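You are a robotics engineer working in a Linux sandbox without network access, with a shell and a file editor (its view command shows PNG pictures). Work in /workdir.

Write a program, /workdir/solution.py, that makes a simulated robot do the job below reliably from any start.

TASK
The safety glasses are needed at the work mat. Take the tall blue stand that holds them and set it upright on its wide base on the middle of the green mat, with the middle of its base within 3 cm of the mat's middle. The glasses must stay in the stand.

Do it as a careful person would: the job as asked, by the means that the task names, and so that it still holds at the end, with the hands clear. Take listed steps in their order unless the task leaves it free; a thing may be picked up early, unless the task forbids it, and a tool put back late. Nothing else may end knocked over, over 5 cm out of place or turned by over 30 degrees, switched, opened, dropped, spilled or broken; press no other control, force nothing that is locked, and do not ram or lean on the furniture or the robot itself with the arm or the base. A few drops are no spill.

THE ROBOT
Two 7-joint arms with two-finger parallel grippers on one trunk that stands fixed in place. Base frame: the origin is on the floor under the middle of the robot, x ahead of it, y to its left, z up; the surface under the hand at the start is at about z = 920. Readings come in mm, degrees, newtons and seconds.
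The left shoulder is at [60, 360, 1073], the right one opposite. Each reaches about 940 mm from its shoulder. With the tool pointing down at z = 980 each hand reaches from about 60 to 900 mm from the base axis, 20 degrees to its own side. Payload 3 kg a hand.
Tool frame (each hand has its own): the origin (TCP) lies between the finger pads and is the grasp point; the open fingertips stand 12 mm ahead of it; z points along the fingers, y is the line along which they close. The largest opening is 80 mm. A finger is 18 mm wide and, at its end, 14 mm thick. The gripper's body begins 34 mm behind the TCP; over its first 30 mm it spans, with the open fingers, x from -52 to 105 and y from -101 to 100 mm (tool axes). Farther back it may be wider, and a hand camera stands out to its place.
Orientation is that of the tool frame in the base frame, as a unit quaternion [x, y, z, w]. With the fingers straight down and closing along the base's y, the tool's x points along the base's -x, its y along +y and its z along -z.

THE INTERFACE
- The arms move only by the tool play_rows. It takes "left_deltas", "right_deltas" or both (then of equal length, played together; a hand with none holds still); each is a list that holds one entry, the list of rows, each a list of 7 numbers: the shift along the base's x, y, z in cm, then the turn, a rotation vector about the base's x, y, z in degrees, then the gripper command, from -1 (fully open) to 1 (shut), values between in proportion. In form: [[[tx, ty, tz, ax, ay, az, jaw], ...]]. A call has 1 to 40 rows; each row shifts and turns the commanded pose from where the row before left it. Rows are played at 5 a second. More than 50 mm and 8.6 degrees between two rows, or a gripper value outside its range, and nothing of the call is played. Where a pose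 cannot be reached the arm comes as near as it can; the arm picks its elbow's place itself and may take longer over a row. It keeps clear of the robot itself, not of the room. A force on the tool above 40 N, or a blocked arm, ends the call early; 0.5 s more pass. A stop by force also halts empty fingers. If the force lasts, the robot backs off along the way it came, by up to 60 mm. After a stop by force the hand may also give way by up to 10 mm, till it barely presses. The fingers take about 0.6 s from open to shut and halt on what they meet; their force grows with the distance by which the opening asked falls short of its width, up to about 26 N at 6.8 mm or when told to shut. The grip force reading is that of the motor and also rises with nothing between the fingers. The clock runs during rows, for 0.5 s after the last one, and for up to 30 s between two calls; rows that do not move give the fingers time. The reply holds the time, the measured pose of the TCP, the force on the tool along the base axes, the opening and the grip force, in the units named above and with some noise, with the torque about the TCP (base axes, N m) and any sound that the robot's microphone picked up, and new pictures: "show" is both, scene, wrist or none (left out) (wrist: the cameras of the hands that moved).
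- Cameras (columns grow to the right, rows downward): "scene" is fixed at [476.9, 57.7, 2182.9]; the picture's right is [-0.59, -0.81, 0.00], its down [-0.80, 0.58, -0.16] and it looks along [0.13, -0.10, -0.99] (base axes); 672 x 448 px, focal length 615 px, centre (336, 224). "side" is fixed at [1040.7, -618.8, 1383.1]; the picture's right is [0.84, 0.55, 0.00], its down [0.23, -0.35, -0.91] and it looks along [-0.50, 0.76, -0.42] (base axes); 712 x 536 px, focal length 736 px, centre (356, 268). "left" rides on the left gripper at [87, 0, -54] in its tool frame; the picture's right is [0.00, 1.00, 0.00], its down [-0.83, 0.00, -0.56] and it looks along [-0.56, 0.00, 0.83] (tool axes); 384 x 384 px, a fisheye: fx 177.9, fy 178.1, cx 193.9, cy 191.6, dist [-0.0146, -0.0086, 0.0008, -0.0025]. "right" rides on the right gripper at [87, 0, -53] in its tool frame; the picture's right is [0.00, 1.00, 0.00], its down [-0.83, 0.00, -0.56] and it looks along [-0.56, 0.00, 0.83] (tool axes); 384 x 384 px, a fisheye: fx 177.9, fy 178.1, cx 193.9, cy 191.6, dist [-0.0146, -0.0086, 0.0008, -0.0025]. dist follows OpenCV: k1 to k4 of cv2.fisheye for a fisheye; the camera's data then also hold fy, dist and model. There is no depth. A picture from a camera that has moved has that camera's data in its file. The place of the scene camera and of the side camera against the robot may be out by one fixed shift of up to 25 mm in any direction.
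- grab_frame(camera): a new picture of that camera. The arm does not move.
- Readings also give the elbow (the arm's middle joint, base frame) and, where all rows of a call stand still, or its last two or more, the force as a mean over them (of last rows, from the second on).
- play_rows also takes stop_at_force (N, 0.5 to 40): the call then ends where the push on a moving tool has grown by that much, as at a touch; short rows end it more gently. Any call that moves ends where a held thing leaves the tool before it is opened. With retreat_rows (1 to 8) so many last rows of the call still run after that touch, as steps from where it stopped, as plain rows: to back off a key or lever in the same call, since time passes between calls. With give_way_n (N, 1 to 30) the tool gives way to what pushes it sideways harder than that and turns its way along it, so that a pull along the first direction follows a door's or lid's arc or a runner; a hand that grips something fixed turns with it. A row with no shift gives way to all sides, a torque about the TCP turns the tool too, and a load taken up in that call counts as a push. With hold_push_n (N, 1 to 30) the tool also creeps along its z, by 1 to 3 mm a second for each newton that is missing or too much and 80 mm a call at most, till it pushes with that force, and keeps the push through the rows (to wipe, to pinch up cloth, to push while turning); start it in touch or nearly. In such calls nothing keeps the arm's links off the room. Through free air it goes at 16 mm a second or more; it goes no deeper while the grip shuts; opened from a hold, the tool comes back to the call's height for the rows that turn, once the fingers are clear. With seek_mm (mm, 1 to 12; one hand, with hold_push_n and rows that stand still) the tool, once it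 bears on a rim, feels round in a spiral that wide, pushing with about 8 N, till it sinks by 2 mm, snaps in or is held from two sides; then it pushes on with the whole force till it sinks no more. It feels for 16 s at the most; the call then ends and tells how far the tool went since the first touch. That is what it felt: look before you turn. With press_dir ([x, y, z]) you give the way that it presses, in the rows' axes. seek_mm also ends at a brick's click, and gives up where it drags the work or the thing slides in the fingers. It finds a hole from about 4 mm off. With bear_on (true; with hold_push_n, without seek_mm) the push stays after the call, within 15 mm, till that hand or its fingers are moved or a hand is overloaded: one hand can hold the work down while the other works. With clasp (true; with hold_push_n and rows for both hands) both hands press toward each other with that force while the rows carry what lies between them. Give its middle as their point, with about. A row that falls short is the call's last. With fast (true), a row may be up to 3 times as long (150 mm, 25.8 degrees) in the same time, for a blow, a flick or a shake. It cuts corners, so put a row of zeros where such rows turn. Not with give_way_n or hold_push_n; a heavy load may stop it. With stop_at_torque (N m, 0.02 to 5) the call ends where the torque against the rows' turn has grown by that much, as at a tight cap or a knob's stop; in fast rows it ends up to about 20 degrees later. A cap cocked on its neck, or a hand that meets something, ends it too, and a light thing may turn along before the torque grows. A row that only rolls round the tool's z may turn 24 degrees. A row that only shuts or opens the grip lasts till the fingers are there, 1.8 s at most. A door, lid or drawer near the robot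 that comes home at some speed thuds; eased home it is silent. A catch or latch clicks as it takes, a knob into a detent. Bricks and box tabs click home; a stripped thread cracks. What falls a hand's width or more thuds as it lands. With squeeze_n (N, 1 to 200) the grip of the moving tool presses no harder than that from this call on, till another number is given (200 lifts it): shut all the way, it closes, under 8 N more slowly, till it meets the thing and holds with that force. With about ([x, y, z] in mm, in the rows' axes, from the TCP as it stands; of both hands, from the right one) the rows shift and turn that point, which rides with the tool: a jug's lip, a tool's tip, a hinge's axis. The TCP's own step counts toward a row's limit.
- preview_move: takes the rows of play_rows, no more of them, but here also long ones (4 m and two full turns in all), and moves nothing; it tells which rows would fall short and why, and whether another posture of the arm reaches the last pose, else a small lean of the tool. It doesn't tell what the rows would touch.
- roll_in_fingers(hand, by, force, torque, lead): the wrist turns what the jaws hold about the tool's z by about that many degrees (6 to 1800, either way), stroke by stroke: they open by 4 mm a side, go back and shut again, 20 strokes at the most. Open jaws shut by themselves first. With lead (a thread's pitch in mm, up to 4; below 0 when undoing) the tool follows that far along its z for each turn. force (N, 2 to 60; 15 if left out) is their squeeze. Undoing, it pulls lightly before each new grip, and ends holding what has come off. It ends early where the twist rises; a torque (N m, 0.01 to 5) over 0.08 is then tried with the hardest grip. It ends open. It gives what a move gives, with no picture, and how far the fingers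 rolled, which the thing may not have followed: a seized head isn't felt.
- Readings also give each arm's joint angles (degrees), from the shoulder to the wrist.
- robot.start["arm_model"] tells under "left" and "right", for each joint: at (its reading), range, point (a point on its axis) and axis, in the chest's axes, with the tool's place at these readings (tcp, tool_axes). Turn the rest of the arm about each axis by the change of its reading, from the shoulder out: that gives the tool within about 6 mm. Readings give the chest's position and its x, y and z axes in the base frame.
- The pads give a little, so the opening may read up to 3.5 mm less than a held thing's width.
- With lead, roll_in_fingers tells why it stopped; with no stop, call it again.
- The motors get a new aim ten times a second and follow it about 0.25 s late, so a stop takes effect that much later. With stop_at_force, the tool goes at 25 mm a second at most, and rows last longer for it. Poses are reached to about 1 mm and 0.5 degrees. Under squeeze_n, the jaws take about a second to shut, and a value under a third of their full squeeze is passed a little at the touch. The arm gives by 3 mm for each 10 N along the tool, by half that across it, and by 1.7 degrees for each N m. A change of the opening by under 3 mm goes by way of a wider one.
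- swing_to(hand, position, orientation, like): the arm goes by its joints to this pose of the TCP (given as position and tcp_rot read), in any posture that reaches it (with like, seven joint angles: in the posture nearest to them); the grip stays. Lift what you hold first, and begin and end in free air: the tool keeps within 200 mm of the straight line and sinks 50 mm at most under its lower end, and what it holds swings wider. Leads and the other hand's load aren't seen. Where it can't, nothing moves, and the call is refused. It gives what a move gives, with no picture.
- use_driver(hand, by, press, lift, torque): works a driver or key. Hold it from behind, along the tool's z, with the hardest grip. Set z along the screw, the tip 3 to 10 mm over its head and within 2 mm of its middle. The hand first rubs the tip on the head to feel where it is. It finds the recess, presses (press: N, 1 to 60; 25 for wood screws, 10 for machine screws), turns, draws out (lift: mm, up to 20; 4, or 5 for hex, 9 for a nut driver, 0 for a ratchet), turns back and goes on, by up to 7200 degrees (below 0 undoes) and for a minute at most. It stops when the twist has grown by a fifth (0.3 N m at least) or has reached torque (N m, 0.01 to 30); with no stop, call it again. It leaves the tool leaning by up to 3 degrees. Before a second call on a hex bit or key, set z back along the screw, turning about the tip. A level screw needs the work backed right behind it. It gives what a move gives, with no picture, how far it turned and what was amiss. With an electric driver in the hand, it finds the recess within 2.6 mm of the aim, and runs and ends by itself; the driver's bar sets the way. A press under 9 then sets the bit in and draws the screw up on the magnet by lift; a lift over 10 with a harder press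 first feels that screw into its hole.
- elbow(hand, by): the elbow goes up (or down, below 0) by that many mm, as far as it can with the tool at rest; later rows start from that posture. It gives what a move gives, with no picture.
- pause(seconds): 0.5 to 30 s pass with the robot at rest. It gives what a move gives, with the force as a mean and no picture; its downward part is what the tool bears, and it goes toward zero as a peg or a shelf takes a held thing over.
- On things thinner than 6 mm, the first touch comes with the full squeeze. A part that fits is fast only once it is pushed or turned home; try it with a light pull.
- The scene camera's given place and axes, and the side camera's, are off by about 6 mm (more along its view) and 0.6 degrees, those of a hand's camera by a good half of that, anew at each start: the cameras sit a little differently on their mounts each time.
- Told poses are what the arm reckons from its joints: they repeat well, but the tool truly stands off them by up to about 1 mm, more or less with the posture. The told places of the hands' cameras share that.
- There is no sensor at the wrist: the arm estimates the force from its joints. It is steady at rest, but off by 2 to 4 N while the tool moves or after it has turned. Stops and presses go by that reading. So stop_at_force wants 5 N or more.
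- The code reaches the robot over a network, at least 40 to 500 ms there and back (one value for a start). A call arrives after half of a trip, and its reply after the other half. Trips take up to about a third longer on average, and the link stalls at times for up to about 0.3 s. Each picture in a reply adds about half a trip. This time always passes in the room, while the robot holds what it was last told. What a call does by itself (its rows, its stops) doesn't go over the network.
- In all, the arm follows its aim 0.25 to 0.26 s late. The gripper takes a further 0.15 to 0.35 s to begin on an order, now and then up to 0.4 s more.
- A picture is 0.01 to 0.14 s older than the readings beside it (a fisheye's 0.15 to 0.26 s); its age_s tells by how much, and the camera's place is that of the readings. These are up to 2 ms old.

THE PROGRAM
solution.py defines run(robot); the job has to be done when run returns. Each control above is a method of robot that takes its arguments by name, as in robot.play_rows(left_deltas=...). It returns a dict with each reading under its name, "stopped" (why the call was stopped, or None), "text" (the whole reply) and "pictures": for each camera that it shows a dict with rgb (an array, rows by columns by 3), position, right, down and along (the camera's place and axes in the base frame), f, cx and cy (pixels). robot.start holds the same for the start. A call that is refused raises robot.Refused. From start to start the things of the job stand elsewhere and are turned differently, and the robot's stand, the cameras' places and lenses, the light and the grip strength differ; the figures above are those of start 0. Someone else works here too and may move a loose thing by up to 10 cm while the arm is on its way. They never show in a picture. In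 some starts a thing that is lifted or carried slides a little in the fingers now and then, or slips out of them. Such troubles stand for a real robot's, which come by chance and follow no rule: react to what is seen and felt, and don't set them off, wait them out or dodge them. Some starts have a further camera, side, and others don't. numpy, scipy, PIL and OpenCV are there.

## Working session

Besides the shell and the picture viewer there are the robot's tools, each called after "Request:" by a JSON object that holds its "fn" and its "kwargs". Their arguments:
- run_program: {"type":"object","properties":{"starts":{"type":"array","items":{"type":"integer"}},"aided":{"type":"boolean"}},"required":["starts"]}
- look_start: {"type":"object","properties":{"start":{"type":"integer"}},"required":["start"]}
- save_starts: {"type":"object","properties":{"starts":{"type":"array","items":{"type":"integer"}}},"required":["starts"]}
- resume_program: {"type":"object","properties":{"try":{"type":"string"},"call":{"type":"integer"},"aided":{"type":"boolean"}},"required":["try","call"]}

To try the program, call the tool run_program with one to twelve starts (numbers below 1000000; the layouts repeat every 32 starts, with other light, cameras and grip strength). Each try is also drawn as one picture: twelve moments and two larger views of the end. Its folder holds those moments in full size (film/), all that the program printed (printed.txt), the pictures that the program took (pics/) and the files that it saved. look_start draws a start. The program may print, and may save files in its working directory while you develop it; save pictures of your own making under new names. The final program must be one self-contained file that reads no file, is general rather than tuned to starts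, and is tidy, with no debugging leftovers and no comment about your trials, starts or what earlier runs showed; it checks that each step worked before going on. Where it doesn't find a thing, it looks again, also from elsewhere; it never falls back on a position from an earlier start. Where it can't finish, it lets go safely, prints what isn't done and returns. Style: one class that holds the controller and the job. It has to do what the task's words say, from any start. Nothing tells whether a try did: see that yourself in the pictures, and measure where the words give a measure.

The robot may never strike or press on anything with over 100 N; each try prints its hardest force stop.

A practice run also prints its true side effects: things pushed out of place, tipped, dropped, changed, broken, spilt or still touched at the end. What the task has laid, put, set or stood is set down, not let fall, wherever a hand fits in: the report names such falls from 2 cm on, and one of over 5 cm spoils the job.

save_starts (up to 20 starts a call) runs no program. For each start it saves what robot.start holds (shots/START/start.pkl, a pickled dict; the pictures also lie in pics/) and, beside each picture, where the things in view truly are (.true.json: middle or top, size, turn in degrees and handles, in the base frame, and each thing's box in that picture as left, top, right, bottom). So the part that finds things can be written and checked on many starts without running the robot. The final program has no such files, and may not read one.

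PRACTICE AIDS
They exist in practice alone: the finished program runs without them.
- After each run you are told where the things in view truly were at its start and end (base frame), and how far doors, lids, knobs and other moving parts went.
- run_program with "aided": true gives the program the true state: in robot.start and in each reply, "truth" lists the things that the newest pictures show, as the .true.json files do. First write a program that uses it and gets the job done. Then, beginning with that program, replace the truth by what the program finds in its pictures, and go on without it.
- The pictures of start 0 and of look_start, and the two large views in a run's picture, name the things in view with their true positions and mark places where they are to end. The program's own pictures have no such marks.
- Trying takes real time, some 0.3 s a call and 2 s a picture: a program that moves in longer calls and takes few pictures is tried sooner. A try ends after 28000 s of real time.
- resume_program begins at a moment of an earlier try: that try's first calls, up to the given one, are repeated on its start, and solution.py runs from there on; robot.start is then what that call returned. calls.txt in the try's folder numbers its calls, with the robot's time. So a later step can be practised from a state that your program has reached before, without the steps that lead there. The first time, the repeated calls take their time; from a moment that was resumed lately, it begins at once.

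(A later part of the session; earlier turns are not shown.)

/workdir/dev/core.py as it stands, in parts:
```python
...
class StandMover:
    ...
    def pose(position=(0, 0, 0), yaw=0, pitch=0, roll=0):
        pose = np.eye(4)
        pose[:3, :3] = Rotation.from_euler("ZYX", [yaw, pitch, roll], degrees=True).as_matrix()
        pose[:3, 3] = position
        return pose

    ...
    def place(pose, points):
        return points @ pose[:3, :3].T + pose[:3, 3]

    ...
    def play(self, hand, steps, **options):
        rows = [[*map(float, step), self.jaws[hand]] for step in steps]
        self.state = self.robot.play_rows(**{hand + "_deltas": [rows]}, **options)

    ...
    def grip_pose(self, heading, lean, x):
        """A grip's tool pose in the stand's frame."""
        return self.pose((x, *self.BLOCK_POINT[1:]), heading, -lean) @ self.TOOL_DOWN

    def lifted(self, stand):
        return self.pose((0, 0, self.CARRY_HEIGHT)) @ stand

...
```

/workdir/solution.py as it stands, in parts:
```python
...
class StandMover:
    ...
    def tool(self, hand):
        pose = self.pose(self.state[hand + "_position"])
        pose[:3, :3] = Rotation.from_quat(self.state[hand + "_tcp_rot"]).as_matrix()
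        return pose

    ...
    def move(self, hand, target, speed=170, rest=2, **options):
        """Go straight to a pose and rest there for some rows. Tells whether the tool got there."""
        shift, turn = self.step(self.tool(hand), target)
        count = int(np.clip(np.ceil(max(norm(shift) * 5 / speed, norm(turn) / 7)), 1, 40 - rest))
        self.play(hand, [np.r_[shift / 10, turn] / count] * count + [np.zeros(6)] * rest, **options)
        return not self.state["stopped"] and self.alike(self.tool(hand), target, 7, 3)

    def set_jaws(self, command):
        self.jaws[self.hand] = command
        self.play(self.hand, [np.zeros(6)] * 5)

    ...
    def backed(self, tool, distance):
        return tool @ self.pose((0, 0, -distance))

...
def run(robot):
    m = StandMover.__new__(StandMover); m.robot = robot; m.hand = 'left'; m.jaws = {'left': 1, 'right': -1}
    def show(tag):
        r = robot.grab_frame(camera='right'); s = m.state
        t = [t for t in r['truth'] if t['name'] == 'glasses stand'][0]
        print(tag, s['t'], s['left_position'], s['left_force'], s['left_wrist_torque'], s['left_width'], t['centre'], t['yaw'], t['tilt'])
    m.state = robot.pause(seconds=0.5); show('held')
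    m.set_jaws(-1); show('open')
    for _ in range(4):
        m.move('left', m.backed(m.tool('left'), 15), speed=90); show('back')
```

Request:
{"fn": "resume_program", "kwargs": {"try": "009_start26", "call": 77, "aided": true}}

```text
start 26: the program ran to its end; ended at 87 s after 12 calls; force stops 0; side effects: none; picture: runs/010_start26/film.png
truly, at the start (base frame, mm): glasses stand middle [823.0, 290.0, 1010.0], turned -90.0 degrees; silicone mat middle [686.0, -202.0, 921.0], its own corners [[535.0, 13.0, 921.0], [535.0, -412.0, 921.0], [834.0, -416.0, 921.0], [833.0, 9.0, 921.0]], 100% lying open; safety glasses middle [817.0, 278.0, 996.0], turned -90.0 degrees; safety glasses right arm middle [821.0, 269.0, 995.0], turned to 0.0 degrees (shut 0.0, open 90.0); safety glasses left arm middle [827.0, 269.0, 997.0], turned to 0.0 degrees (shut 0.0, open 90.0)
truly, at the end (base frame, mm): glasses stand middle [693.0, -202.0, 1012.0], turned -115.0 degrees; silicone mat middle [686.0, -203.0, 921.0], its own corners [[535.0, 13.0, 921.0], [535.0, -412.0, 921.0], [834.0, -416.0, 921.0], [833.0, 9.0, 921.0]], 100% lying open; safety glasses middle [683.0, -210.0, 998.0], turned -116.0 degrees; safety glasses left arm middle [688.0, -222.0, 998.0], turned to 0.0 degrees (shut 0.0, open 90.0); safety glasses right arm middle [683.0, -220.0, 997.0], turned to 0.0 degrees (shut 0.0, open 90.0)
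truly, parts that move: safety glasses right arm turns from 0 (shut) to 90 (open) degrees: 0 at the start, 0 to 0 on the way, 0 at the end; safety glasses left arm turns from 0 (shut) to 90 (open) degrees: 0 at the start, 0 to 0 on the way, 0 at the end; filament printer stop button slides from 0 (shut) to 2 (open) mm: -0 at the start, -0 to -0 on the way, -0 at the end; filament printer purge button slides from 0 (shut) to 2 (open) mm: -0 at the start, -0 to -0 on the way, -0 at the end
held 77.6 [708.3, -200.7, 1088.6] [1.2, -1.1, -2.1] [0.07, 0.03, 0.16] 37.8 [693.0, -202.0, 1012.0] -115.0 0
open 80.1 [708.4, -200.8, 1088.6] [1.2, -0.9, -1.1] [0.01, -0.03, 0.22] 80.0 [693.0, -202.0, 1012.0] -115.0 0
back 81.7 [698.3, -195.6, 1098.3] [0.0, -0.3, -0.8] [0.04, -0.03, 0.29] 80.0 [693.0, -202.0, 1012.0] -115.0 0
back 83.3 [687.7, -191.0, 1107.6] [-0.2, -0.6, -0.9] [0.02, -0.09, 0.22] 80.0 [693.0, -202.0, 1012.0] -115.0 0
back 84.9 [677.9, -185.6, 1117.4] [0.6, -0.7, -1.0] [0.2, -0.13, 0.06] 80.0 [693.0, -202.0, 1012.0] -115.0 0
back 86.6 [666.9, -181.2, 1126.8] [1.0, 0.7, -0.2] [0.02, 0.07, -0.08] 80.0 [693.0, -202.0, 1012.0] -115.0 0
```

```bash
cd /workdir && python3 - <<'E'
s=open('solution.py').read()
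s=s[:s.index("    m.state = robot.pause(seconds=0.5)")]+'''    m.state = robot.start
    m.set_jaws(-1); print(m.state['text']); 
    m.move('left', m.backed(m.tool('left'), 170), speed=90); print(m.state['text']); show('back')
'''
open('solution.py','w').write(s)
E
```

```text
(no output)
```

Request:
{"fn": "resume_program", "kwargs": {"try": "009_start26", "call": 77, "aided": true}}

```text
start 26: the program ran to its end; ended at 82 s after 3 calls; force stops 0; side effects: none; picture: runs/011_start26/film.png
truly, at the start (base frame, mm): glasses stand middle [823.0, 290.0, 1010.0], turned -90.0 degrees; silicone mat middle [686.0, -202.0, 921.0], its own corners [[535.0, 13.0, 921.0], [535.0, -412.0, 921.0], [834.0, -416.0, 921.0], [833.0, 9.0, 921.0]], 100% lying open; safety glasses middle [817.0, 278.0, 996.0], turned -90.0 degrees; safety glasses right arm middle [821.0, 269.0, 995.0], turned to 0.0 degrees (shut 0.0, open 90.0); safety glasses left arm middle [827.0, 269.0, 997.0], turned to 0.0 degrees (shut 0.0, open 90.0)
truly, at the end (base frame, mm): glasses stand middle [694.0, -202.0, 1012.0], turned -115.0 degrees; silicone mat middle [686.0, -202.0, 921.0], its own corners [[535.0, 13.0, 921.0], [535.0, -412.0, 921.0], [834.0, -416.0, 921.0], [833.0, 9.0, 921.0]], 100% lying open; safety glasses middle [683.0, -210.0, 998.0], turned -115.0 degrees; safety glasses right arm middle [683.0, -220.0, 997.0], turned to 0.0 degrees (shut 0.0, open 90.0); safety glasses left arm middle [689.0, -223.0, 998.0], turned to 0.0 degrees (shut 0.0, open 90.0)
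truly, parts that move: safety glasses right arm turns from 0 (shut) to 90 (open) degrees: 0 at the start, 0 to 0 on the way, 0 at the end; safety glasses left arm turns from 0 (shut) to 90 (open) degrees: 0 at the start, 0 to 0 on the way, 0 at the end
t: 78.5
left_position: [708.5, -200.7, 1088.9]
left_tcp_rot: [0.198, 0.884, -0.091, 0.413]
left_force: [1.1, -0.9, -0.7]
left_mean force: [1.06, -0.94, -0.95]
left_wrist_torque: [0.05, 0.05, 0.17]
left_width: 80.0
left_grasp_force: 0.0
left_joint angles: [43.8, 40.0, -4.7, 75.5, -31.7, 18.6, 42.3]
left_elbow: [256.9, 180.9, 1262.1]
right_position: [572.1, -493.6, 1269.6]
right_tcp_rot: [-0.001, 0.966, 0.257, 0.0]
right_force: [-0.6, -1.5, 0.5]
right_mean force: [-0.7, -1.22, 0.41]
right_wrist_torque: [0.23, -0.02, 0.03]
right_width: 80.0
right_grasp_force: 0.0
right_joint angles: [-8.0, 2.2, -18.2, 88.2, 27.9, 102.4, -23.2]
right_elbow: [146.0, -398.0, 1386.1]
left joints allow a turn about the tool's z of: [260.0, -120.0]
chest position: [-0.1, -0.2, 1073.0]
chest axes: [[1.0, 0.0, 0.0], [0.0, 1.0, 0.0], [0.0, 0.0, 1.0]]
t: 81.7
left_position: [590.6, -145.4, 1197.4]
left_tcp_rot: [0.197, 0.885, -0.092, 0.412]
left_force: [0.1, 0.0, -0.2]
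left_mean force: [0.22, 0.11, -0.13]
left_wrist_torque: [0.07, -0.03, 0.29]
left_width: 80.0
left_grasp_force: 0.2
left_joint angles: [49.3, 11.1, -6.3, 103.1, -37.1, 21.8, 47.9]
left_elbow: [158.9, 259.0, 1366.8]
right_position: [572.1, -493.6, 1269.6]
right_tcp_rot: [-0.001, 0.966, 0.257, 0.0]
right_force: [-0.2, -0.9, 0.3]
right_mean force: [-0.29, -0.79, 0.22]
right_wrist_torque: [0.31, 0.01, 0.07]
right_width: 80.0
right_grasp_force: 0.0
right_joint angles: [-8.0, 2.2, -18.2, 88.2, 27.9, 102.4, -23.2]
right_elbow: [146.0, -398.0, 1386.1]
left joints allow a turn about the tool's z of: [260.0, -70.0]
chest position: [-0.1, -0.2, 1073.0]
chest axes: [[1.0, 0.0, 0.0], [0.0, 1.0, 0.0], [0.0, 0.0, 1.0]]
back 81.7 [590.6, -145.4, 1197.4] [0.1, 0.0, -0.2] [0.07, -0.03, 0.29] 80.0 [694.0, -202.0, 1012.0] -115.0 0
```

```bash
cd /workdir && cat dev/core.py > solution.py && cat >> solution.py <<'E'


def run(robot):
    m = StandMover.__new__(StandMover); m.robot = robot; m.hand = 'left'; m.jaws = {'left': 1, 'right': -1}
    m.state = robot.start; rng = np.random.default_rng(0); grip = m.grip_pose(0, 50, 12)
    def tr():
        t = [t for t in robot.grab_frame(camera='right')['truth'] if t['name'] == 'glasses stand'][0]
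        return np.array([*t['centre'], t['yaw'], t['tilt']])
    for i in range(24):
        a = tr(); f = m.state['left_force']; m.set_jaws(-1); b = tr()
        m.move('left', m.backed(m.tool('left'), 170), speed=90); c = tr()
        print(i, a[2:].astype(int), f[2], (b - a).astype(int), (c - b).astype(int))
        s = m.pose((c[0], c[1], 922), c[3] + 90)
        m.move('left', s @ grip, 70); m.set_jaws(1); m.move('left', m.lifted(s) @ grip, 45)
        g = m.pose((693 + rng.uniform(-6, 6), -202 + rng.uniform(-6, 6), 920), -25)
        m.move('left', m.lifted(g) @ grip, 45)
        m.move('left', m.pose((0, 0, -4)) @ g @ grip, speed=10, rest=0, stop_at_force=6)
    m.set_jaws(-1); m.move('left', m.backed(m.tool('left'), 170), speed=90)
E
```

```text
(no output)
```

Request:
{"fn": "resume_program", "kwargs": {"try": "009_start26", "call": 77, "aided": true}}

```text
start 26: the program ran to its end; ended at 531 s after 242 calls; force stops 0; side effects: none; picture: runs/012_start26/film.png
truly, at the start (base frame, mm): glasses stand middle [823.0, 290.0, 1010.0], turned -90.0 degrees; silicone mat middle [686.0, -202.0, 921.0], its own corners [[535.0, 13.0, 921.0], [535.0, -412.0, 921.0], [834.0, -416.0, 921.0], [833.0, 9.0, 921.0]], 100% lying open; safety glasses middle [817.0, 278.0, 996.0], turned -90.0 degrees; safety glasses right arm middle [821.0, 269.0, 995.0], turned to 0.0 degrees (shut 0.0, open 90.0); safety glasses left arm middle [827.0, 269.0, 997.0], turned to 0.0 degrees (shut 0.0, open 90.0)
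truly, at the end (base frame, mm): glasses stand middle [690.0, -202.0, 1012.0], turned -115.0 degrees; silicone mat middle [686.0, -203.0, 921.0], its own corners [[535.0, 13.0, 921.0], [536.0, -412.0, 921.0], [834.0, -416.0, 921.0], [833.0, 8.0, 921.0]], 100% lying open; safety glasses middle [682.0, -211.0, 998.0], turned -110.0 degrees; safety glasses right arm middle [682.0, -221.0, 997.0], turned to 0.0 degrees (shut 0.0, open 90.0); safety glasses left arm middle [688.0, -223.0, 998.0], turned to 0.0 degrees (shut 0.0, open 90.0)
truly, parts that move: safety glasses right arm turns from 0 (shut) to 90 (open) degrees: 0 at the start, 0 to 0 on the way, 0 at the end; safety glasses left arm turns from 0 (shut) to 90 (open) degrees: 0 at the start, 0 to 0 on the way, 0 at the end
0 [1012 -115    0] -2.7 [ 1  2  0 -1  0] [0 0 0 0 0]
1 [1012 -115    1] -1.9 [ 0  0  0  0 -1] [0 0 0 0 0]
2 [1012 -115    1] -2.0 [ 2  0  0  0 -1] [0 0 0 0 0]
3 [1012 -115    0] -1.2 [0 0 0 0 0] [0 0 0 0 0]
4 [1012 -115    0] -2.5 [0 0 0 0 0] [0 0 0 0 0]
5 [1012 -115    0] -0.7 [0 0 0 0 0] [0 0 0 0 0]
6 [1012 -115    0] -0.9 [0 0 0 0 0] [0 0 0 0 0]
7 [1012 -115    0] -2.1 [1 0 0 0 0] [0 0 0 0 0]
8 [1012 -115    0] -1.0 [1 0 0 0 0] [0 0 0 0 0]
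9 [1012 -115    0] -1.6 [ 0 -1  0  0  0] [0 0 0 0 0]
10 [1012 -114    0] -2.7 [0 0 0 0 0] [0 0 0 0 0]
11 [1012 -115    0] -2.5 [0 0 0 0 0] [0 0 0 0 0]
12 [1012 -115    0] -1.9 [1 1 0 0 0] [0 0 0 0 0]
13 [1012 -115    1] -2.5 [ 0  2  0  0 -1] [0 0 0 0 0]
14 [1012 -115    0] -1.1 [0 0 0 0 0] [0 0 0 0 0]
15 [1012 -115    0] -1.8 [-1  1  0  0  0] [0 0 0 0 0]
16 [1012 -115    0] -0.4 [1 0 0 0 0] [0 0 0 0 0]
17 [1012 -115    0] -2.4 [ 0 -1  0  0  0] [0 0 0 0 0]
18 [1012 -115    0] -0.8 [0 0 0 0 0] [0 0 0 0 0]
19 [1012 -115    0] -0.7 [1 0 0 0 0] [0 0 0 0 0]
20 [1012 -115    0] -0.3 [-1  0  0  0  0] [0 0 0 0 0]
21 [1012 -115    0] -2.2 [1 1 0 0 0] [0 0 0 0 0]
22 [1012 -116    0] -0.7 [1 0 0 0 0] [0 0 0 0 0]
23 [1012 -114    0] -1.6 [ 0  0  0 -1  0] [0 0 0 0 0]
```

```bash
cd /workdir && cp dev/final_v2.py solution.py && md5sum solution.py
```

```text
68a43ab9afc2c1d1c598bacd60529b74  solution.py
```

```bash
cd /workdir && cp runs/012_start26/solution.py solution.py && python3 - <<'E'
s=open('solution.py').read()
s=s.replace("f = m.state['left_force']; m.set_jaws(-1); b = tr()","f = m.state['left_force']; m.state = robot.play_rows(left_deltas=[[[0]*6+[j] for j in (0.22,0.14,0.06,-0.02,-0.1,-0.2)]]); m.set_jaws(-1); b = tr()")
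open('solution.py','w').write(s)
E
grep -c '0.22,0.14' solution.py
```

```text
1
```

Request:
{"fn": "resume_program", "kwargs": {"try": "009_start26", "call": 77, "aided": true}}

```text
start 26: the program ran to its end; ended at 580 s after 266 calls; force stops 0; side effects: none; picture: runs/013_start26/film.png
truly, at the start (base frame, mm): glasses stand middle [823.0, 290.0, 1010.0], turned -90.0 degrees; silicone mat middle [686.0, -202.0, 921.0], its own corners [[535.0, 13.0, 921.0], [535.0, -412.0, 921.0], [834.0, -416.0, 921.0], [833.0, 9.0, 921.0]], 100% lying open; safety glasses middle [817.0, 278.0, 996.0], turned -90.0 degrees; safety glasses right arm middle [821.0, 269.0, 995.0], turned to 0.0 degrees (shut 0.0, open 90.0); safety glasses left arm middle [827.0, 269.0, 997.0], turned to 0.0 degrees (shut 0.0, open 90.0)
truly, at the end (base frame, mm): glasses stand middle [690.0, -200.0, 1012.0], turned -115.0 degrees; silicone mat middle [686.0, -201.0, 921.0], its own corners [[535.0, 13.0, 921.0], [538.0, -409.0, 921.0], [832.0, -414.0, 921.0], [833.0, 9.0, 921.0]], 100% lying open; safety glasses middle [684.0, -211.0, 998.0], turned -125.0 degrees; safety glasses right arm middle [682.0, -221.0, 997.0], turned to 0.0 degrees (shut 0.0, open 90.0); safety glasses left arm middle [687.0, -224.0, 998.0], turned to 0.0 degrees (shut 0.0, open 90.0)
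truly, parts that move: safety glasses right arm turns from 0 (shut) to 90 (open) degrees: 0 at the start, 0 to 0 on the way, 0 at the end; safety glasses left arm turns from 0 (shut) to 90 (open) degrees: 0 at the start, 0 to 0 on the way, 0 at the end
0 [1012 -115    0] -2.7 [0 1 0 0 0] [0 0 0 0 0]
1 [1012 -115    0] -1.1 [0 0 0 0 0] [0 0 0 0 0]
2 [1012 -116    0] -1.2 [0 0 0 0 0] [0 0 0 0 0]
3 [1012 -115    0] -0.7 [0 0 0 0 0] [0 0 0 0 0]
4 [1012 -115    0] -0.8 [1 0 0 0 0] [0 0 0 0 0]
5 [1012 -115    0] 0.3 [1 0 0 0 0] [0 0 0 0 0]
6 [1012 -115    0] -0.3 [0 0 0 0 0] [0 0 0 0 0]
7 [1012 -115    0] -0.2 [ 1 -1  0  0  0] [0 0 0 0 0]
8 [1012 -115    0] -1.5 [-1  0  0  0  0] [0 0 0 0 0]
9 [1012 -115    0] -2.8 [0 0 0 0 0] [0 0 0 0 0]
10 [1012 -115    0] -2.0 [-1  0  0  0  0] [0 0 0 0 0]
11 [1012 -115    0] -1.6 [ 0 -1  0  0  0] [0 0 0 0 0]
12 [1012 -115    0] -2.4 [0 2 0 0 0] [0 0 0 0 0]
13 [1012 -115    1] -1.6 [ 1 -1  0  0 -1] [0 0 0 0 0]
14 [1012 -116    0] -2.5 [0 0 0 1 0] [0 0 0 0 0]
15 [1012 -115    0] -2.0 [ 0 -1  0  0  0] [0 0 0 0 0]
16 [1012 -115    0] -2.4 [0 0 0 0 0] [0 0 0 0 0]
17 [1012 -115    0] -1.1 [0 0 0 0 0] [0 0 0 0 0]
18 [1012 -115    0] -1.9 [0 0 0 0 0] [0 0 0 0 0]
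19 [1012 -115    0] -2.9 [ 9 14  0 -5  0] [0 0 0 0 0]
20 [1012 -115    0] -1.5 [1 1 0 0 0] [0 0 0 0 0]
21 [1012 -115    0] -2.1 [ 0 -1  0  0  0] [0 0 0 0 0]
22 [1012 -115    0] -2.1 [0 0 0 0 0] [0 0 0 0 0]
23 [1012 -115    0] 0.4 [0 1 0 0 0] [0 0 0 0 0]
```

```bash
cd /workdir && cp dev/final_v2.py solution.py && md5sum solution.py
```

```text
68a43ab9afc2c1d1c598bacd60529b74  solution.py
```

```bash
cd /workdir && cat > dev/rel.py <<'E'


def run(robot):
    import pickle
    m = StandMover.__new__(StandMover); m.robot = robot; m.hand = 'left'; m.jaws = {'left': 1, 'right': -1}
    m.state = robot.start; rng = np.random.default_rng(SEED); grip = m.grip_pose(0, 50, 12); log = []
    def get(r):
        t = [t for t in r['truth'] if t['name'] == 'glasses stand'][0]
        return np.array([*t['centre'], t['yaw'], t['tilt']])
    def tr():
        r = robot.grab_frame(camera='right'); return get(r), r['truth']
    m.set_jaws(-1); b, _ = tr()
    for i in range(N):
        s = m.pose((b[0], b[1], 922), b[3] + 90)
        m.move('left', s @ grip, 70); m.set_jaws(1); z0 = m.state['left_position'][2]
        m.move('left', m.pose((0, 0, 10)) @ s @ grip, 45, rest=0)
        g = m.pose((686 + rng.uniform(-12, 12), -202 + rng.uniform(-12, 12), 920), -25)
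        m.move('left', m.pose((0, 0, 12)) @ g @ grip, 45, rest=0)
        mode = i % len(MODES); depth, speed, force = MODES[mode]
        m.move('left', m.pose((0, 0, depth)) @ g @ grip, speed=speed, rest=0, stop_at_force=force)
        st = m.state; a, ta = tr(); m.set_jaws(-1); live = get(m.state); b, tb = tr()
        log.append(dict(mode=mode, a=a, b=b, live=live, f=st['left_force'], f1=m.state['left_force'], dz=st['left_position'][2] - z0, stop=st['stopped'], ta=ta, tb=tb, text=st['text']))
        pickle.dump(log, open('rel.pkl', 'wb'))
        if b[4] > 20: break
    m.move('left', m.backed(m.tool('left'), 170), speed=90)
E
cat > dev/relev.py <<'E'
import pickle,sys,numpy as np
L=[e for d in sys.argv[1:] for e in pickle.load(open(d+'/rel.pkl','rb'))]
print('live truth',np.mean([(e['live']==e['b']).all() for e in L]),np.mean([(e['live']==e['a']).all() for e in L]))
for k in sorted({e['mode'] for e in L}):
    M=[e for e in L if e['mode']==k]; d=np.array([np.linalg.norm((e['b']-e['a'])[:2]) for e in M])
    print(k,len(M),'mean %.2f'%d.mean(),np.sort(d)[-6:].round(1),'dz',np.percentile([e['dz'] for e in M],[0,50,100]).round(1),'load',np.percentile([e['f'][2]-e['f1'][2] for e in M],[0,50,100]).round(1),'stops',sum(bool(e['stop']) for e in M))
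    for e,x in zip(M,d):
        if x>2.9: print('    ',e['a'],e['b']-e['a'],e['f'],e['f1'],round(e['dz'],1))
E
cat dev/core.py dev/rel.py > solution.py; echo "SEED, N, MODES = 1, 150, [(-4, 10, 6), (1.5, 10, 6), (-10, 20, 15)]" >> solution.py
```

```text
(no output)
```

Request:
{"fn": "resume_program", "kwargs": {"try": "009_start26", "call": 77, "aided": true}}

```text
start 26: the program ran to its end; ended at 1735 s after 1203 calls; force stops 1, the hardest at 40 N; side effects: glasses tipped; glasses on the floor; glasses was pushed out of place; picture: runs/014_start26/film.png
truly, at the start (base frame, mm): glasses stand middle [823.0, 290.0, 1010.0], turned -90.0 degrees; silicone mat middle [686.0, -202.0, 921.0], its own corners [[535.0, 13.0, 921.0], [535.0, -412.0, 921.0], [834.0, -416.0, 921.0], [833.0, 9.0, 921.0]], 100% lying open; safety glasses middle [817.0, 278.0, 996.0], turned -90.0 degrees; safety glasses right arm middle [821.0, 269.0, 995.0], turned to 0.0 degrees (shut 0.0, open 90.0); safety glasses left arm middle [827.0, 269.0, 997.0], turned to 0.0 degrees (shut 0.0, open 90.0)
truly, at the end (base frame, mm): glasses stand middle [677.0, -210.0, 1014.0], turned -115.0 degrees; silicone mat middle [699.0, -207.0, 921.0], its own corners [[551.0, -1.0, 921.0], [545.0, -398.0, 921.0], [838.0, -414.0, 921.0], [839.0, -6.0, 921.0]], 96% lying open
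truly, parts that move: safety glasses right arm turns from 0 (shut) to 90 (open) degrees: 0 at the start, 0 to 0 on the way, 0 at the end; safety glasses left arm turns from 0 (shut) to 90 (open) degrees: 0 at the start, 0 to 0 on the way, 0 at the end
```

```bash
cd /workdir && cp dev/final_v2.py solution.py && python3 dev/relev.py runs/014_start26
```

```text
live truth 1.0 0.2733333333333333
0 50 mean 1.35 [ 3.   3.2  4.1  4.2  6.7 12.5] dz [-1.5  0.2  5. ] load [-2.8 -1.   1.8] stops 46
     [ 694. -212. 1014. -115.    3.] [ 4. -1. -2.  0. -3.] [-0.7, -0.6, -0.5] [-1.2, -0.7, -0.6] -0.4
     [ 705. -197. 1015. -114.    4.] [ 6. -3. -3.  3. -4.] [0.6, -0.3, 1.3] [-0.4, -0.1, -0.5] 0.3
     [ 6.920e+02 -2.020e+02  1.019e+03 -1.150e+02  1.000e+00] [-1.  3. -7.  0. -1.] [-0.5, 0.6, -1.9] [-0.3, 0.3, 0.5] -0.5
     [ 709. -209. 1017. -115.    8.] [11. -6. -5.  1. -8.] [0.6, 0.0, 2.0] [-0.8, -0.3, 0.2] 0.4
     [ 706. -211. 1015. -114.    3.] [ 3.  0. -3. -4. -3.] [0.2, -0.4, -3.0] [0.5, -0.5, -0.3] -1.5
     [ 696. -195. 1014. -116.    3.] [ 3. -3. -1.  0. -1.] [1.5, 0.1, -1.4] [0.8, 1.1, 0.0] 0.3
     [ 694. -212. 1013. -114.    2.] [ 3.  0. -1. -1. -1.] [0.4, -0.1, -0.2] [0.7, 0.2, 0.1] -0.1
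1 50 mean 0.68 [1.4 1.4 1.4 2.  2.  3.2] dz [-0.3  0.3  2.2] load [-3.3 -0.6  3.1] stops 4
     [ 692. -199. 1014. -115.    3.] [ 3. -1. -1. -1. -1.] [0.8, 0.6, 1.2] [0.0, 0.7, 0.2] 0.4
2 50 mean 3.48 [ 8.1  8.9  8.9 10.  16.6 42.5] dz [-11.7   0.    1.7] load [-2.7  0.  11.9] stops 44
     [ 680. -198. 1015. -113.    3.] [-4.  0. -3. -2. -3.] [-0.8, 0.2, -0.7] [0.0, 0.8, 0.3] -11.7
     [ 697. -206. 1014. -114.    4.] [ 5. -2. -2.  0. -4.] [1.2, 0.3, -0.9] [0.8, 0.0, -0.5] -1.8
     [ 689. -207. 1014. -115.    3.] [ 3. -2. -2.  0. -3.] [0.4, -0.5, 0.8] [-0.3, 0.3, 0.3] -0.5
     [ 699. -196. 1016. -114.    6.] [ 8. -4. -4. -1. -6.] [1.5, -0.6, -0.3] [0.7, -0.6, -0.5] 0.7
     [ 698. -215. 1016. -115.    6.] [ 8. -4. -4.  1. -6.] [-0.8, 0.0, -1.9] [-1.0, -0.2, -0.4] -0.5
     [ 700. -209. 1022. -115.   17.] [ 39. -17. -10.   0. -17.] [-1.0, -1.1, 0.0] [-1.0, -0.9, 0.7] 1.6
     [ 684. -193. 1013. -114.    2.] [-3.  1. -1. -1. -2.] [-1.6, 1.4, 3.8] [-0.9, 0.7, 0.2] -9.4
     [ 692. -194. 1014. -115.    2.] [ 3. -1. -2. -3. -2.] [0.2, 0.1, -0.9] [0.4, 0.5, 0.6] -2.0
     [ 693. -219. 1020. -115.   12.] [ 14.  -9.  -8.   0. -12.] [0.4, -1.3, 0.0] [0.8, -0.7, -0.6] 1.7
     [ 688. -205. 1014. -115.    3.] [ 4. -2. -2.  0. -3.] [1.0, 0.1, -2.1] [1.3, -0.2, -0.7] -0.6
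     [ 695. -217. 1019. -115.    6.] [10.  0. -6.  2. -5.] [-0.3, 0.4, -1.7] [-0.3, 0.6, 0.6] -1.9
     [ 685. -192. 1015. -115.    5.] [ 3.  2. -1. -7. -2.] [1.2, -0.9, -0.4] [0.6, -0.2, -0.2] 0.5
     [ 699. -214. 1015. -115.    4.] [ 8. -1. -3.  1. -4.] [1.6, -1.6, -0.5] [1.3, -1.2, -1.1] 1.6
     [ 682. -208. 1015. -115.    5.] [ 5. -2. -2.  0. -3.] [0.2, -0.9, 1.3] [-0.6, -0.2, 0.7] 0.5
     [ 681. -214. 1015. -115.    4.] [ 6. -1. -2.  0. -2.] [0.4, 0.3, 1.3] [-0.3, 0.0, 0.2] 0.2
     [ 694. -208. 1014. -115.    2.] [ 5.  0. -2.  2. -2.] [0.6, -0.5, -1.0] [1.7, -1.8, 1.2] -5.8
     [ 685. -213. 1014. -115.    3.] [ 7. -1. -2.  1. -2.] [0.6, -0.1, 0.3] [0.3, 0.1, 0.5] 0.2
     [ 686. -212. 1014. -115.    3.] [ 6.  1. -2.  1. -3.] [0.1, 1.0, 1.0] [0.0, 0.8, 0.7] 0.5
```

```bash
cd /workdir && cat > dev/relev2.py <<'E'
import pickle,sys,numpy as np
np.set_printoptions(precision=1,suppress=True,linewidth=200)
L=pickle.load(open(sys.argv[1]+'/rel.pkl','rb'))
def g(T,n):
    return next((t for t in T if t['name']==n),None)
def rel(T):
    s,q=g(T,'glasses stand'),g(T,'safety glasses')
    return None if q is None else np.r_[np.array(q['centre'])-s['centre'],q['yaw']-s['yaw']]
def mat(T):
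    t=g(T,'silicone mat'); k=[k for k in t if 'corner' in k]
    return np.array(t[k[0]])
prev=None; out=[]
for i,e in enumerate(L):
    if prev is not None:
        dm=np.abs(mat(e['tb'])-mat(prev)).max(); r0,r1=rel(prev),rel(e['tb'])
        dg=-1 if r0 is None or r1 is None else np.abs(r1-r0).max()
        d=np.linalg.norm((e['b']-e['a'])[:2])
        out.append((i,e['mode'],d,dm,dg,e['a'][4]))
    prev=e['tb']
out=np.array(out)
print(' '.join('%d/m%d:s%d,m%d,g%d,t%d'%tuple(o.round()) for o in out if o[2]>2.5 or o[3]>1 or o[4]>2)[:int(sys.argv[2]) if len(sys.argv)>2 else 1500])
for k in np.unique(out[:,1]):
    o=out[out[:,1]==k]; print(int(k),len(o),'stand>2.5:',(o[:,2]>2.5).sum(),'mat>0,>1:',(o[:,3]>0).sum(),(o[:,3]>1).sum(),'glasses>1,>2:',(o[:,4]>1).sum(),(o[:,4]>2).sum(),'of',(o[:,4]>=0).sum())
print('glasses lost at',[ (int(o[0]),int(o[1])) for o in out if o[4]<0][:1],[(i,e['mode']) for i,e in enumerate(L) if '40' in str(e['stop'])])
E
python3 dev/relev2.py runs/014_start26
```

```text
10/m1:s0,m0,g7,t0 28/m1:s0,m0,g4,t0 30/m0:s1,m1,g10,t0 55/m1:s1,m0,g69,t0 56/m2:s4,m0,g-1,t3 57/m0:s4,m0,g-1,t3 59/m2:s5,m8,g-1,t4 62/m2:s4,m0,g-1,t3 66/m0:s7,m0,g-1,t4 68/m2:s9,m1,g-1,t6 69/m0:s3,m0,g-1,t1 74/m2:s9,m0,g-1,t6 75/m0:s13,m0,g-1,t8 77/m2:s43,m1,g-1,t17 80/m2:s3,m0,g-1,t2 83/m2:s3,m8,g-1,t2 92/m2:s17,m11,g-1,t12 93/m0:s3,m1,g-1,t3 98/m2:s4,m0,g-1,t3 113/m2:s10,m418,g-1,t6 114/m0:s0,m10,g-1,t3 116/m2:s4,m4,g-1,t5 117/m0:s4,m2,g-1,t3 118/m1:s1,m411,g-1,t2 119/m2:s8,m3,g-1,t4 120/m0:s0,m6,g-1,t2 122/m2:s5,m1,g-1,t5 123/m0:s0,m404,g-1,t3 124/m1:s3,m3,g-1,t3 128/m2:s0,m5,g-1,t5 130/m1:s1,m4,g-1,t4 131/m2:s6,m2,g-1,t4 132/m0:s3,m0,g-1,t2 133/m1:s1,m405,g-1,t3 134/m2:s5,m2,g-1,t2 137/m2:s7,m3,g-1,t3 138/m0:s1,m2,g-1,t1 139/m1:s1,m3,g-1,t3 140/m2:s6,m0,g-1,t3 141/m0:s1,m3,g-1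,t1 142/m1:s1,m2,g-1,t3 143/m2:s2,m7,g-1,t3 145/m1:s1,m8,g-1,t3 146/m2:s1,m6,g-1,t4 147/m0:s2,m4,g-1,t3 149/m2:s1,m3,g-1,t4
0 49 stand>2.5: 7 mat>0,>1: 10 7 glasses>1,>2: 1 1 of 18
1 50 stand>2.5: 1 mat>0,>1: 10 7 glasses>1,>2: 4 3 of 19
2 50 stand>2.5: 18 mat>0,>1: 17 13 glasses>1,>2: 0 0 of 18
glasses lost at [(56, 2)] [(98, 2)]
```

```bash
cd /workdir && cat > dev/relev3.py <<'E'
import pickle,sys,numpy as np
np.set_printoptions(precision=1,suppress=True,linewidth=200)
L=pickle.load(open(sys.argv[1]+'/rel.pkl','rb'))
def g(T,n): return next((t for t in T if t['name']==n),None)
def rel(T):
    s,q=g(T,'glasses stand'),g(T,'safety glasses')
    return None if q is None else np.r_[np.array(q['centre'])-s['centre'],q['yaw']-s['yaw'],q['tilt']]
for i in map(int,sys.argv[2:]):
    e=L[i]; print(i,e['mode'],'prev',rel(L[i-1]['tb']),'held',rel(e['ta']),'open',rel(e['tb']),e['a'],e['f'],round(e['dz'],1),e['stop'] and e['stop'][:60],[l for l in e['text'].split('\n') if 'sound' in l])
E
python3 dev/relev3.py runs/014_start26 10 28 30 54 55 56; ls runs/014_start26/pics | wc -l;  ls runs/014_start26/pics | tail -4; ls runs/014_start26/film
```

```text
10 1 prev [ -9. -10. -14.   1.   0.] held [-10. -10. -14.   1.   0.] open [ -6. -13. -14.  -6.   0.] [ 692. -207. 1012. -115.    0.] [0.1, 0.8, -0.9] 0.2 None []
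28 1 prev [ -6. -15. -14.  -7.   0.] held [ -7. -14. -14.  -7.   0.] open [ -2. -11. -14.  -6.   0.] [ 695. -194. 1012. -115.    0.] [0.8, -0.3, -0.3] -0.1 None []
30 0 prev [ -1. -11. -14.  -7.   0.] held [  2. -15. -14. -17.   0.] open [  2. -14. -14. -17.   0.] [ 681. -214. 1012. -115.    0.] [-1.9, -0.5, -1.9] 0.1 stopped in row 9 (left hand): the force on the tool changed  []
54 0 prev [  0. -16. -14. -18.   0.] held [  0. -15. -14. -18.   0.] open [  0. -15. -14. -18.   0.] [ 698. -208. 1012. -115.    0.] [0.1, -0.9, -1.3] 0.4 stopped in row 9 (left hand): the force on the tool changed  []
55 1 prev [  0. -15. -14. -18.   0.] held [  0. -15. -14. -18.   0.] open [-69.  14. -58.   3. 107.] [ 681. -213. 1012. -115.    0.] [0.7, -0.9, 0.3] 0.6 None []
56 2 prev [-69.  14. -58.   3. 107.] held None open None [ 680. -198. 1015. -113.    3.] [-0.8, 0.2, -0.7] -11.7 None []
604
992_right.json
992_right.png
998_right.json
998_right.png
00_76s.png
01_113s.png
02_161s.png
03_226s.png
04_314s.png
05_431s.png
06_593s.png
07_814s.png
08_1113s.png
09_1301s.png
10_1521s.png
11_1735s.png
```

View /workdir/runs/014_start26/film.png

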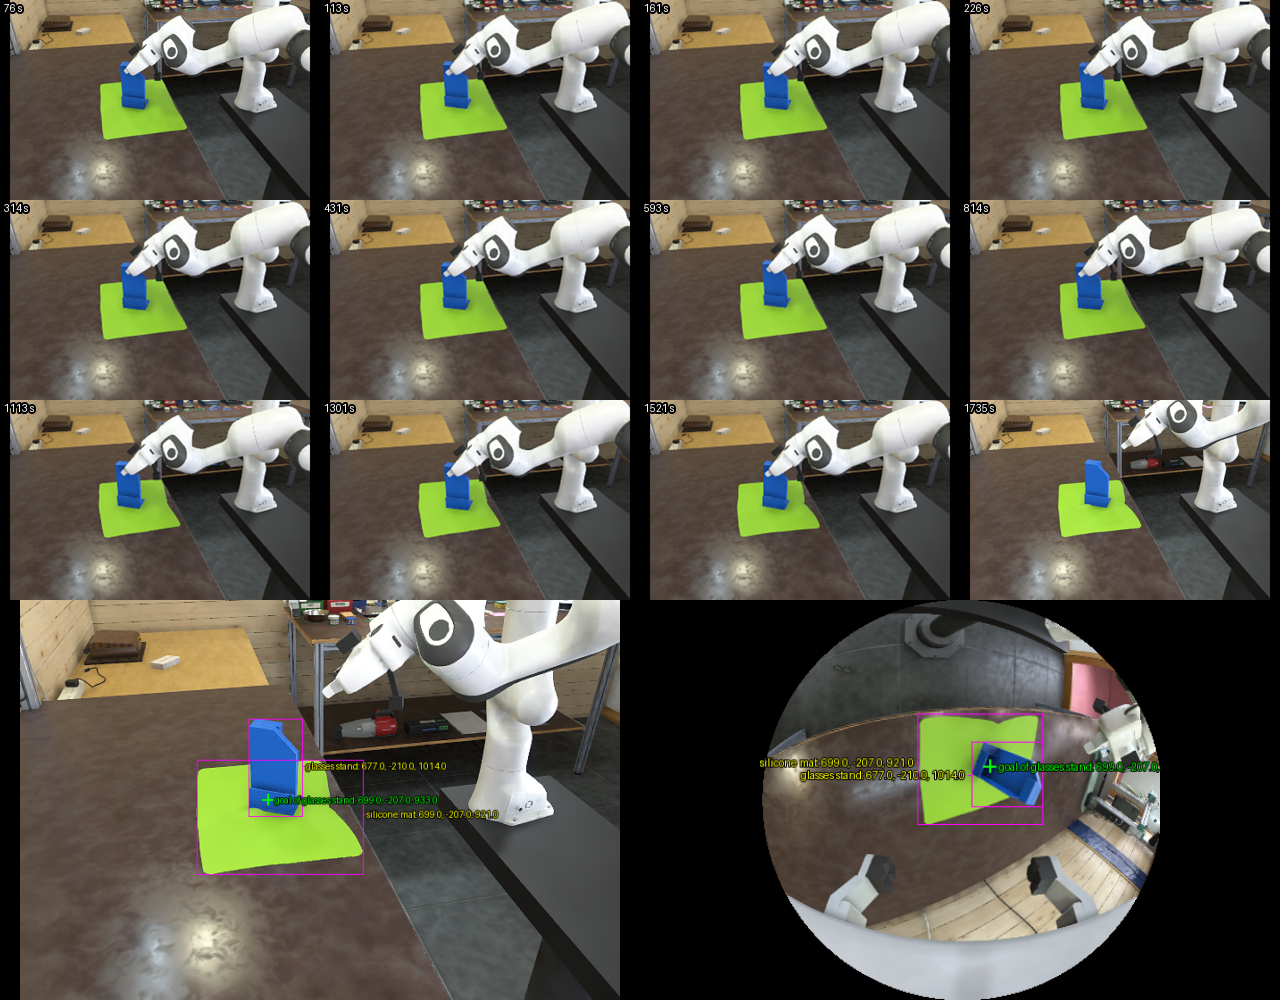

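```bash
cd /workdir && sed -n 26,34p runs/009_start26/calls.txt | tr '\n' ';'; cat > dev/rel2.py <<'E'


def run(robot):
    import pickle
    m = StandMover.__new__(StandMover); m.robot = robot; m.hand = 'left'; m.jaws = {'left': 1, 'right': -1}
    m.state = robot.start; rng = np.random.default_rng(SEED); log = []
    def get(r):
        s, q = [[t for t in r['truth'] if t['name'] == n][0] for n in ('glasses stand', 'safety glasses')]
        p = m.pose(s['centre'], s['yaw'] + 90)
        return np.array([*s['centre'], s['yaw'], s['tilt'], *m.place(inv(p), np.array(q['centre'])), q['yaw'] - s['yaw'], q['tilt']])
    def note(tag):
        log.append((i, mode, tag, get(m.state), {k: v for k, v in m.state.items() if k.startswith('left') or k in ('stopped', 't')}, [l for l in m.state['text'].split('\n') if 'sound' in l or 'hear' in l]))
    def jaw(j, n=1, **o):
        m.jaws['left'] = j; m.play('left', [np.zeros(6)] * n, **o)
    m.set_jaws(-1); m.state = robot.play_rows(left_deltas=[[[0] * 6 + [-1]]], show='wrist'); i = mode = 0; note('start')
    try:
        for i in range(N):
            b = log[-1][3]; mode = i % len(MODES)
            if b[4] > 20 or b[9] > 30: break
            cycle(m, m.pose((b[0], b[1], b[2] - 90), b[3] + 90), MODES[mode], rng, jaw, note)
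    finally:
        pickle.dump(log, open('rel.pkl', 'wb'))
    m.move('left', m.backed(m.tool('left'), 170), speed=90)
E
cat > dev/relev4.py <<'E'
import pickle,sys,numpy as np
np.set_printoptions(precision=0,suppress=True,linewidth=200)
for d in sys.argv[1:]:
    L=pickle.load(open(d+'/rel.pkl','rb')); print(d,L[-1][0]+1,'cycles')
    for a,b in zip(L,L[1:]):
        x=b[3]-a[3]; still=b[2] in('open',)
        if np.abs(x[5:]).max()>2.4 or (still and np.abs(x[:4]).max()>2.5): print('  ',b[:3],'stand',x[:5],'glasses',x[5:],b[5] or '')
E
cat dev/core.py dev/rel2.py > solution.py; cat >> solution.py <<'E'
SEED, N, MODES = 2, 120, [0]
def cycle(m, s, mode, rng, jaw, note):
    m.move('left', s @ m.pose(rng.uniform(-1.5, 1.5, 3), rng.uniform(-.5, .5)) @ m.grip_pose(0, 50, 12), 70, rest=0); note('move')
    jaw(1, 2); note('shut'); jaw(-1, 2); note('open')
E
```

```text
26 27.0 s grab_frame;27 28.8 s play_rows;28 29.1 s grab_frame;29 31.7 s play_rows;30 31.9 s grab_frame;31 33.4 s play_rows;32 33.6 s grab_frame;33 35.2 s play_rows;34 35.4 s grab_frame;
```

Request:
{"fn": "resume_program", "kwargs": {"try": "009_start26", "call": 28, "aided": true}}

```text
start 26: the program ran to its end; ended at 576 s after 363 calls; force stops 0; side effects: none; picture: runs/015_start26/film.png
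truly, at the start (base frame, mm): glasses stand middle [823.0, 290.0, 1010.0], turned -90.0 degrees; silicone mat middle [686.0, -202.0, 921.0], its own corners [[535.0, 13.0, 921.0], [535.0, -412.0, 921.0], [834.0, -416.0, 921.0], [833.0, 9.0, 921.0]], 100% lying open; safety glasses middle [817.0, 278.0, 996.0], turned -90.0 degrees; safety glasses right arm middle [821.0, 269.0, 995.0], turned to 0.0 degrees (shut 0.0, open 90.0); safety glasses left arm middle [827.0, 269.0, 997.0], turned to 0.0 degrees (shut 0.0, open 90.0)
truly, at the end (base frame, mm): glasses stand middle [822.0, 257.0, 1010.0], turned -96.0 degrees; silicone mat middle [686.0, -202.0, 921.0], its own corners [[535.0, 13.0, 921.0], [535.0, -412.0, 921.0], [834.0, -416.0, 921.0], [833.0, 9.0, 921.0]], 100% lying open; safety glasses middle [814.0, 243.0, 996.0], turned -98.0 degrees; safety glasses right arm middle [817.0, 234.0, 995.0], turned to 0.0 degrees (shut 0.0, open 90.0); safety glasses left arm middle [823.0, 233.0, 997.0], turned to 0.0 degrees (shut 0.0, open 90.0)
truly, parts that move: safety glasses right arm turns from 0 (shut) to 90 (open) degrees: 0 at the start, 0 to 0 on the way, 0 at the end; safety glasses left arm turns from 0 (shut) to 90 (open) degrees: 0 at the start, 0 to 0 on the way, 0 at the end; filament printer stop button slides from 0 (shut) to 2 (open) mm: -0 at the start, -0 to -0 on the way, -0 at the end; filament printer purge button slides from 0 (shut) to 2 (open) mm: -0 at the start, -0 to -0 on the way, -0 at the end
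```

Request:
{"fn": "resume_program", "kwargs": {"try": "009_start26", "call": 77, "aided": true}}

```text
start 26: the program ran to its end; ended at 628 s after 363 calls; force stops 0; side effects: none; picture: runs/016_start26/film.png
truly, at the start (base frame, mm): glasses stand middle [823.0, 290.0, 1010.0], turned -90.0 degrees; silicone mat middle [686.0, -202.0, 921.0], its own corners [[535.0, 13.0, 921.0], [535.0, -412.0, 921.0], [834.0, -416.0, 921.0], [833.0, 9.0, 921.0]], 100% lying open; safety glasses middle [817.0, 278.0, 996.0], turned -90.0 degrees; safety glasses right arm middle [821.0, 269.0, 995.0], turned to 0.0 degrees (shut 0.0, open 90.0); safety glasses left arm middle [827.0, 269.0, 997.0], turned to 0.0 degrees (shut 0.0, open 90.0)
truly, at the end (base frame, mm): glasses stand middle [703.0, -205.0, 1012.0], turned -113.0 degrees; silicone mat middle [686.0, -203.0, 921.0], its own corners [[536.0, 13.0, 921.0], [536.0, -411.0, 921.0], [834.0, -416.0, 921.0], [833.0, 8.0, 921.0]], 100% lying open; safety glasses middle [694.0, -216.0, 998.0], turned -116.0 degrees; safety glasses right arm middle [694.0, -226.0, 997.0], turned to 0.0 degrees (shut 0.0, open 90.0); safety glasses left arm middle [699.0, -229.0, 998.0], turned to 0.0 degrees (shut 0.0, open 90.0)
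truly, parts that move: safety glasses right arm turns from 0 (shut) to 90 (open) degrees: 0 at the start, 0 to 0 on the way, 0 at the end; safety glasses left arm turns from 0 (shut) to 90 (open) degrees: 0 at the start, 0 to 0 on the way, 0 at the end
```

```bash
cd /workdir && cp dev/final_v2.py solution.py && python3 dev/relev4.py runs/015_start26 runs/016_start26
```

```text
runs/015_start26 120 cycles
runs/016_start26 120 cycles
   (38, 0, 'open') stand [-3. -5.  0. -2.  0.] glasses [ 1.  1.  0. -1.  0.] 
   (104, 0, 'shut') stand [0. 0. 0. 0. 0.] glasses [ 1. -0.  1. -4.  0.] 
   (113, 0, 'shut') stand [0. 0. 0. 0. 1.] glasses [1. 0. 0. 4. 1.] 
   (113, 0, 'open') stand [ 2.  3.  0.  2. -1.] glasses [-1.  0.  0.  1. -1.] 
```

```bash
cd /workdir && cat dev/core.py dev/rel2.py > solution.py; cat >> solution.py <<'E'
SEED, N, MODES = 3, 20, [0]
def cycle(m, s, mode, rng, jaw, note):
    grip = m.grip_pose(0, 50, 12)
    m.move('left', s @ grip, 70, rest=0); jaw(1, 2); note('shut')
    m.move('left', m.pose((0, 0, 8)) @ s @ grip, 45, rest=0)
    g = m.pose((686 + rng.uniform(-15, 15), -202 + rng.uniform(-15, 15), 922), -25)
    m.move('left', m.pose((0, 0, 8)) @ g @ grip, 45, rest=0); note('up')
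    m.move('left', m.pose((0, 0, -0.3)) @ g @ grip, 10, rest=0); note('down')
    for k in range(5):
        m.play('left', [[0, 0, z, 0, 0, 0] for z in [.015] * 4 + [-.015] * 8 + [.015] * 4]); note('graze')
    m.move('left', m.pose((0, 0, -2.5)) @ g @ grip, 10, rest=0); note('press')
    for k in range(5):
        m.play('left', [np.zeros(6)] * 16); note('firm')
    jaw(-1, 2); note('open')
    for k in range(2):
        m.play('left', [np.zeros(6)] * 16); note('free')
E
sed -i "s/still=b\[2\] in('open',)/still=b[2] in('open','free','firm','graze')/" dev/relev4.py
```

```text
(no output)
```

Request:
{"fn": "resume_program", "kwargs": {"try": "009_start26", "call": 77, "aided": true}}

```text
start 26: the program ran to its end; ended at 1221 s after 383 calls; force stops 0; side effects: none; picture: runs/017_start26/film.png
truly, at the start (base frame, mm): glasses stand middle [823.0, 290.0, 1010.0], turned -90.0 degrees; silicone mat middle [686.0, -202.0, 921.0], its own corners [[535.0, 13.0, 921.0], [535.0, -412.0, 921.0], [834.0, -416.0, 921.0], [833.0, 9.0, 921.0]], 100% lying open; safety glasses middle [817.0, 278.0, 996.0], turned -90.0 degrees; safety glasses right arm middle [821.0, 269.0, 995.0], turned to 0.0 degrees (shut 0.0, open 90.0); safety glasses left arm middle [827.0, 269.0, 997.0], turned to 0.0 degrees (shut 0.0, open 90.0)
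truly, at the end (base frame, mm): glasses stand middle [692.0, -210.0, 1012.0], turned -115.0 degrees; silicone mat middle [686.0, -202.0, 921.0], its own corners [[535.0, 13.0, 921.0], [537.0, -409.0, 921.0], [832.0, -415.0, 921.0], [833.0, 9.0, 921.0]], 100% lying open; safety glasses middle [685.0, -224.0, 998.0], turned -121.0 degrees; safety glasses right arm middle [684.0, -233.0, 997.0], turned to 0.0 degrees (shut 0.0, open 90.0); safety glasses left arm middle [689.0, -237.0, 998.0], turned to 0.1 degrees (shut 0.0, open 90.0)
truly, parts that move: safety glasses right arm turns from 0 (shut) to 90 (open) degrees: 0 at the start, 0 to 0 on the way, 0 at the end; safety glasses left arm turns from 0 (shut) to 90 (open) degrees: 0 at the start, 0 to 0.1 on the way, 0.1 at the end
```

```bash
cd /workdir && cp dev/final_v2.py solution.py && python3 dev/relev4.py runs/017_start26; python3 - <<'E'
import pickle,numpy as np
np.set_printoptions(precision=1,suppress=True,linewidth=200)
L=pickle.load(open('runs/017_start26/rel.pkl','rb'))
for t in ('shut','up','down','graze','press','firm','open','free'):
    M=[e for e in L if e[2]==t]; print(t,len(M),np.percentile([e[4]['left_force'][2] for e in M],[0,50,100]),np.percentile([e[4]['left_position'][2] for e in M],[0,50,100]),np.bincount([int(e[3][4]) for e in M]))
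E
```

```text
runs/017_start26 20 cycles
   (11, 0, 'firm') stand [0. 0. 0. 0. 0.] glasses [ 2. -0.  0. -5.  0.] 
   (17, 0, 'open') stand [0. 0. 1. 0. 0.] glasses [ 4. -1.  0.  0.  0.] 
shut 20 [-1.3 -0.2  1. ] [1085.6 1087.8 1089.7] [19  1]
up 20 [-4.1 -3.1 -2.1] [1096.  1097.4 1098. ] [14  6]
down 20 [-4.  -2.8  0.2] [1087.7 1089.3 1089.7] [16  4]
graze 100 [-3.9 -2.9  0.3] [1087.8 1089.1 1089.7] [79 21]
press 20 [-3.5 -0.9  3.8] [1086.2 1087.8 1089.6] [20]
firm 100 [-3.7  0.3  3.9] [1086.2 1087.7 1089.6] [100]
open 20 [-1.7 -0.5  0.5] [1086.  1087.8 1089.6] [20]
free 40 [-1.7 -0.6  0.8] [1085.9 1087.8 1089.6] [40]
```

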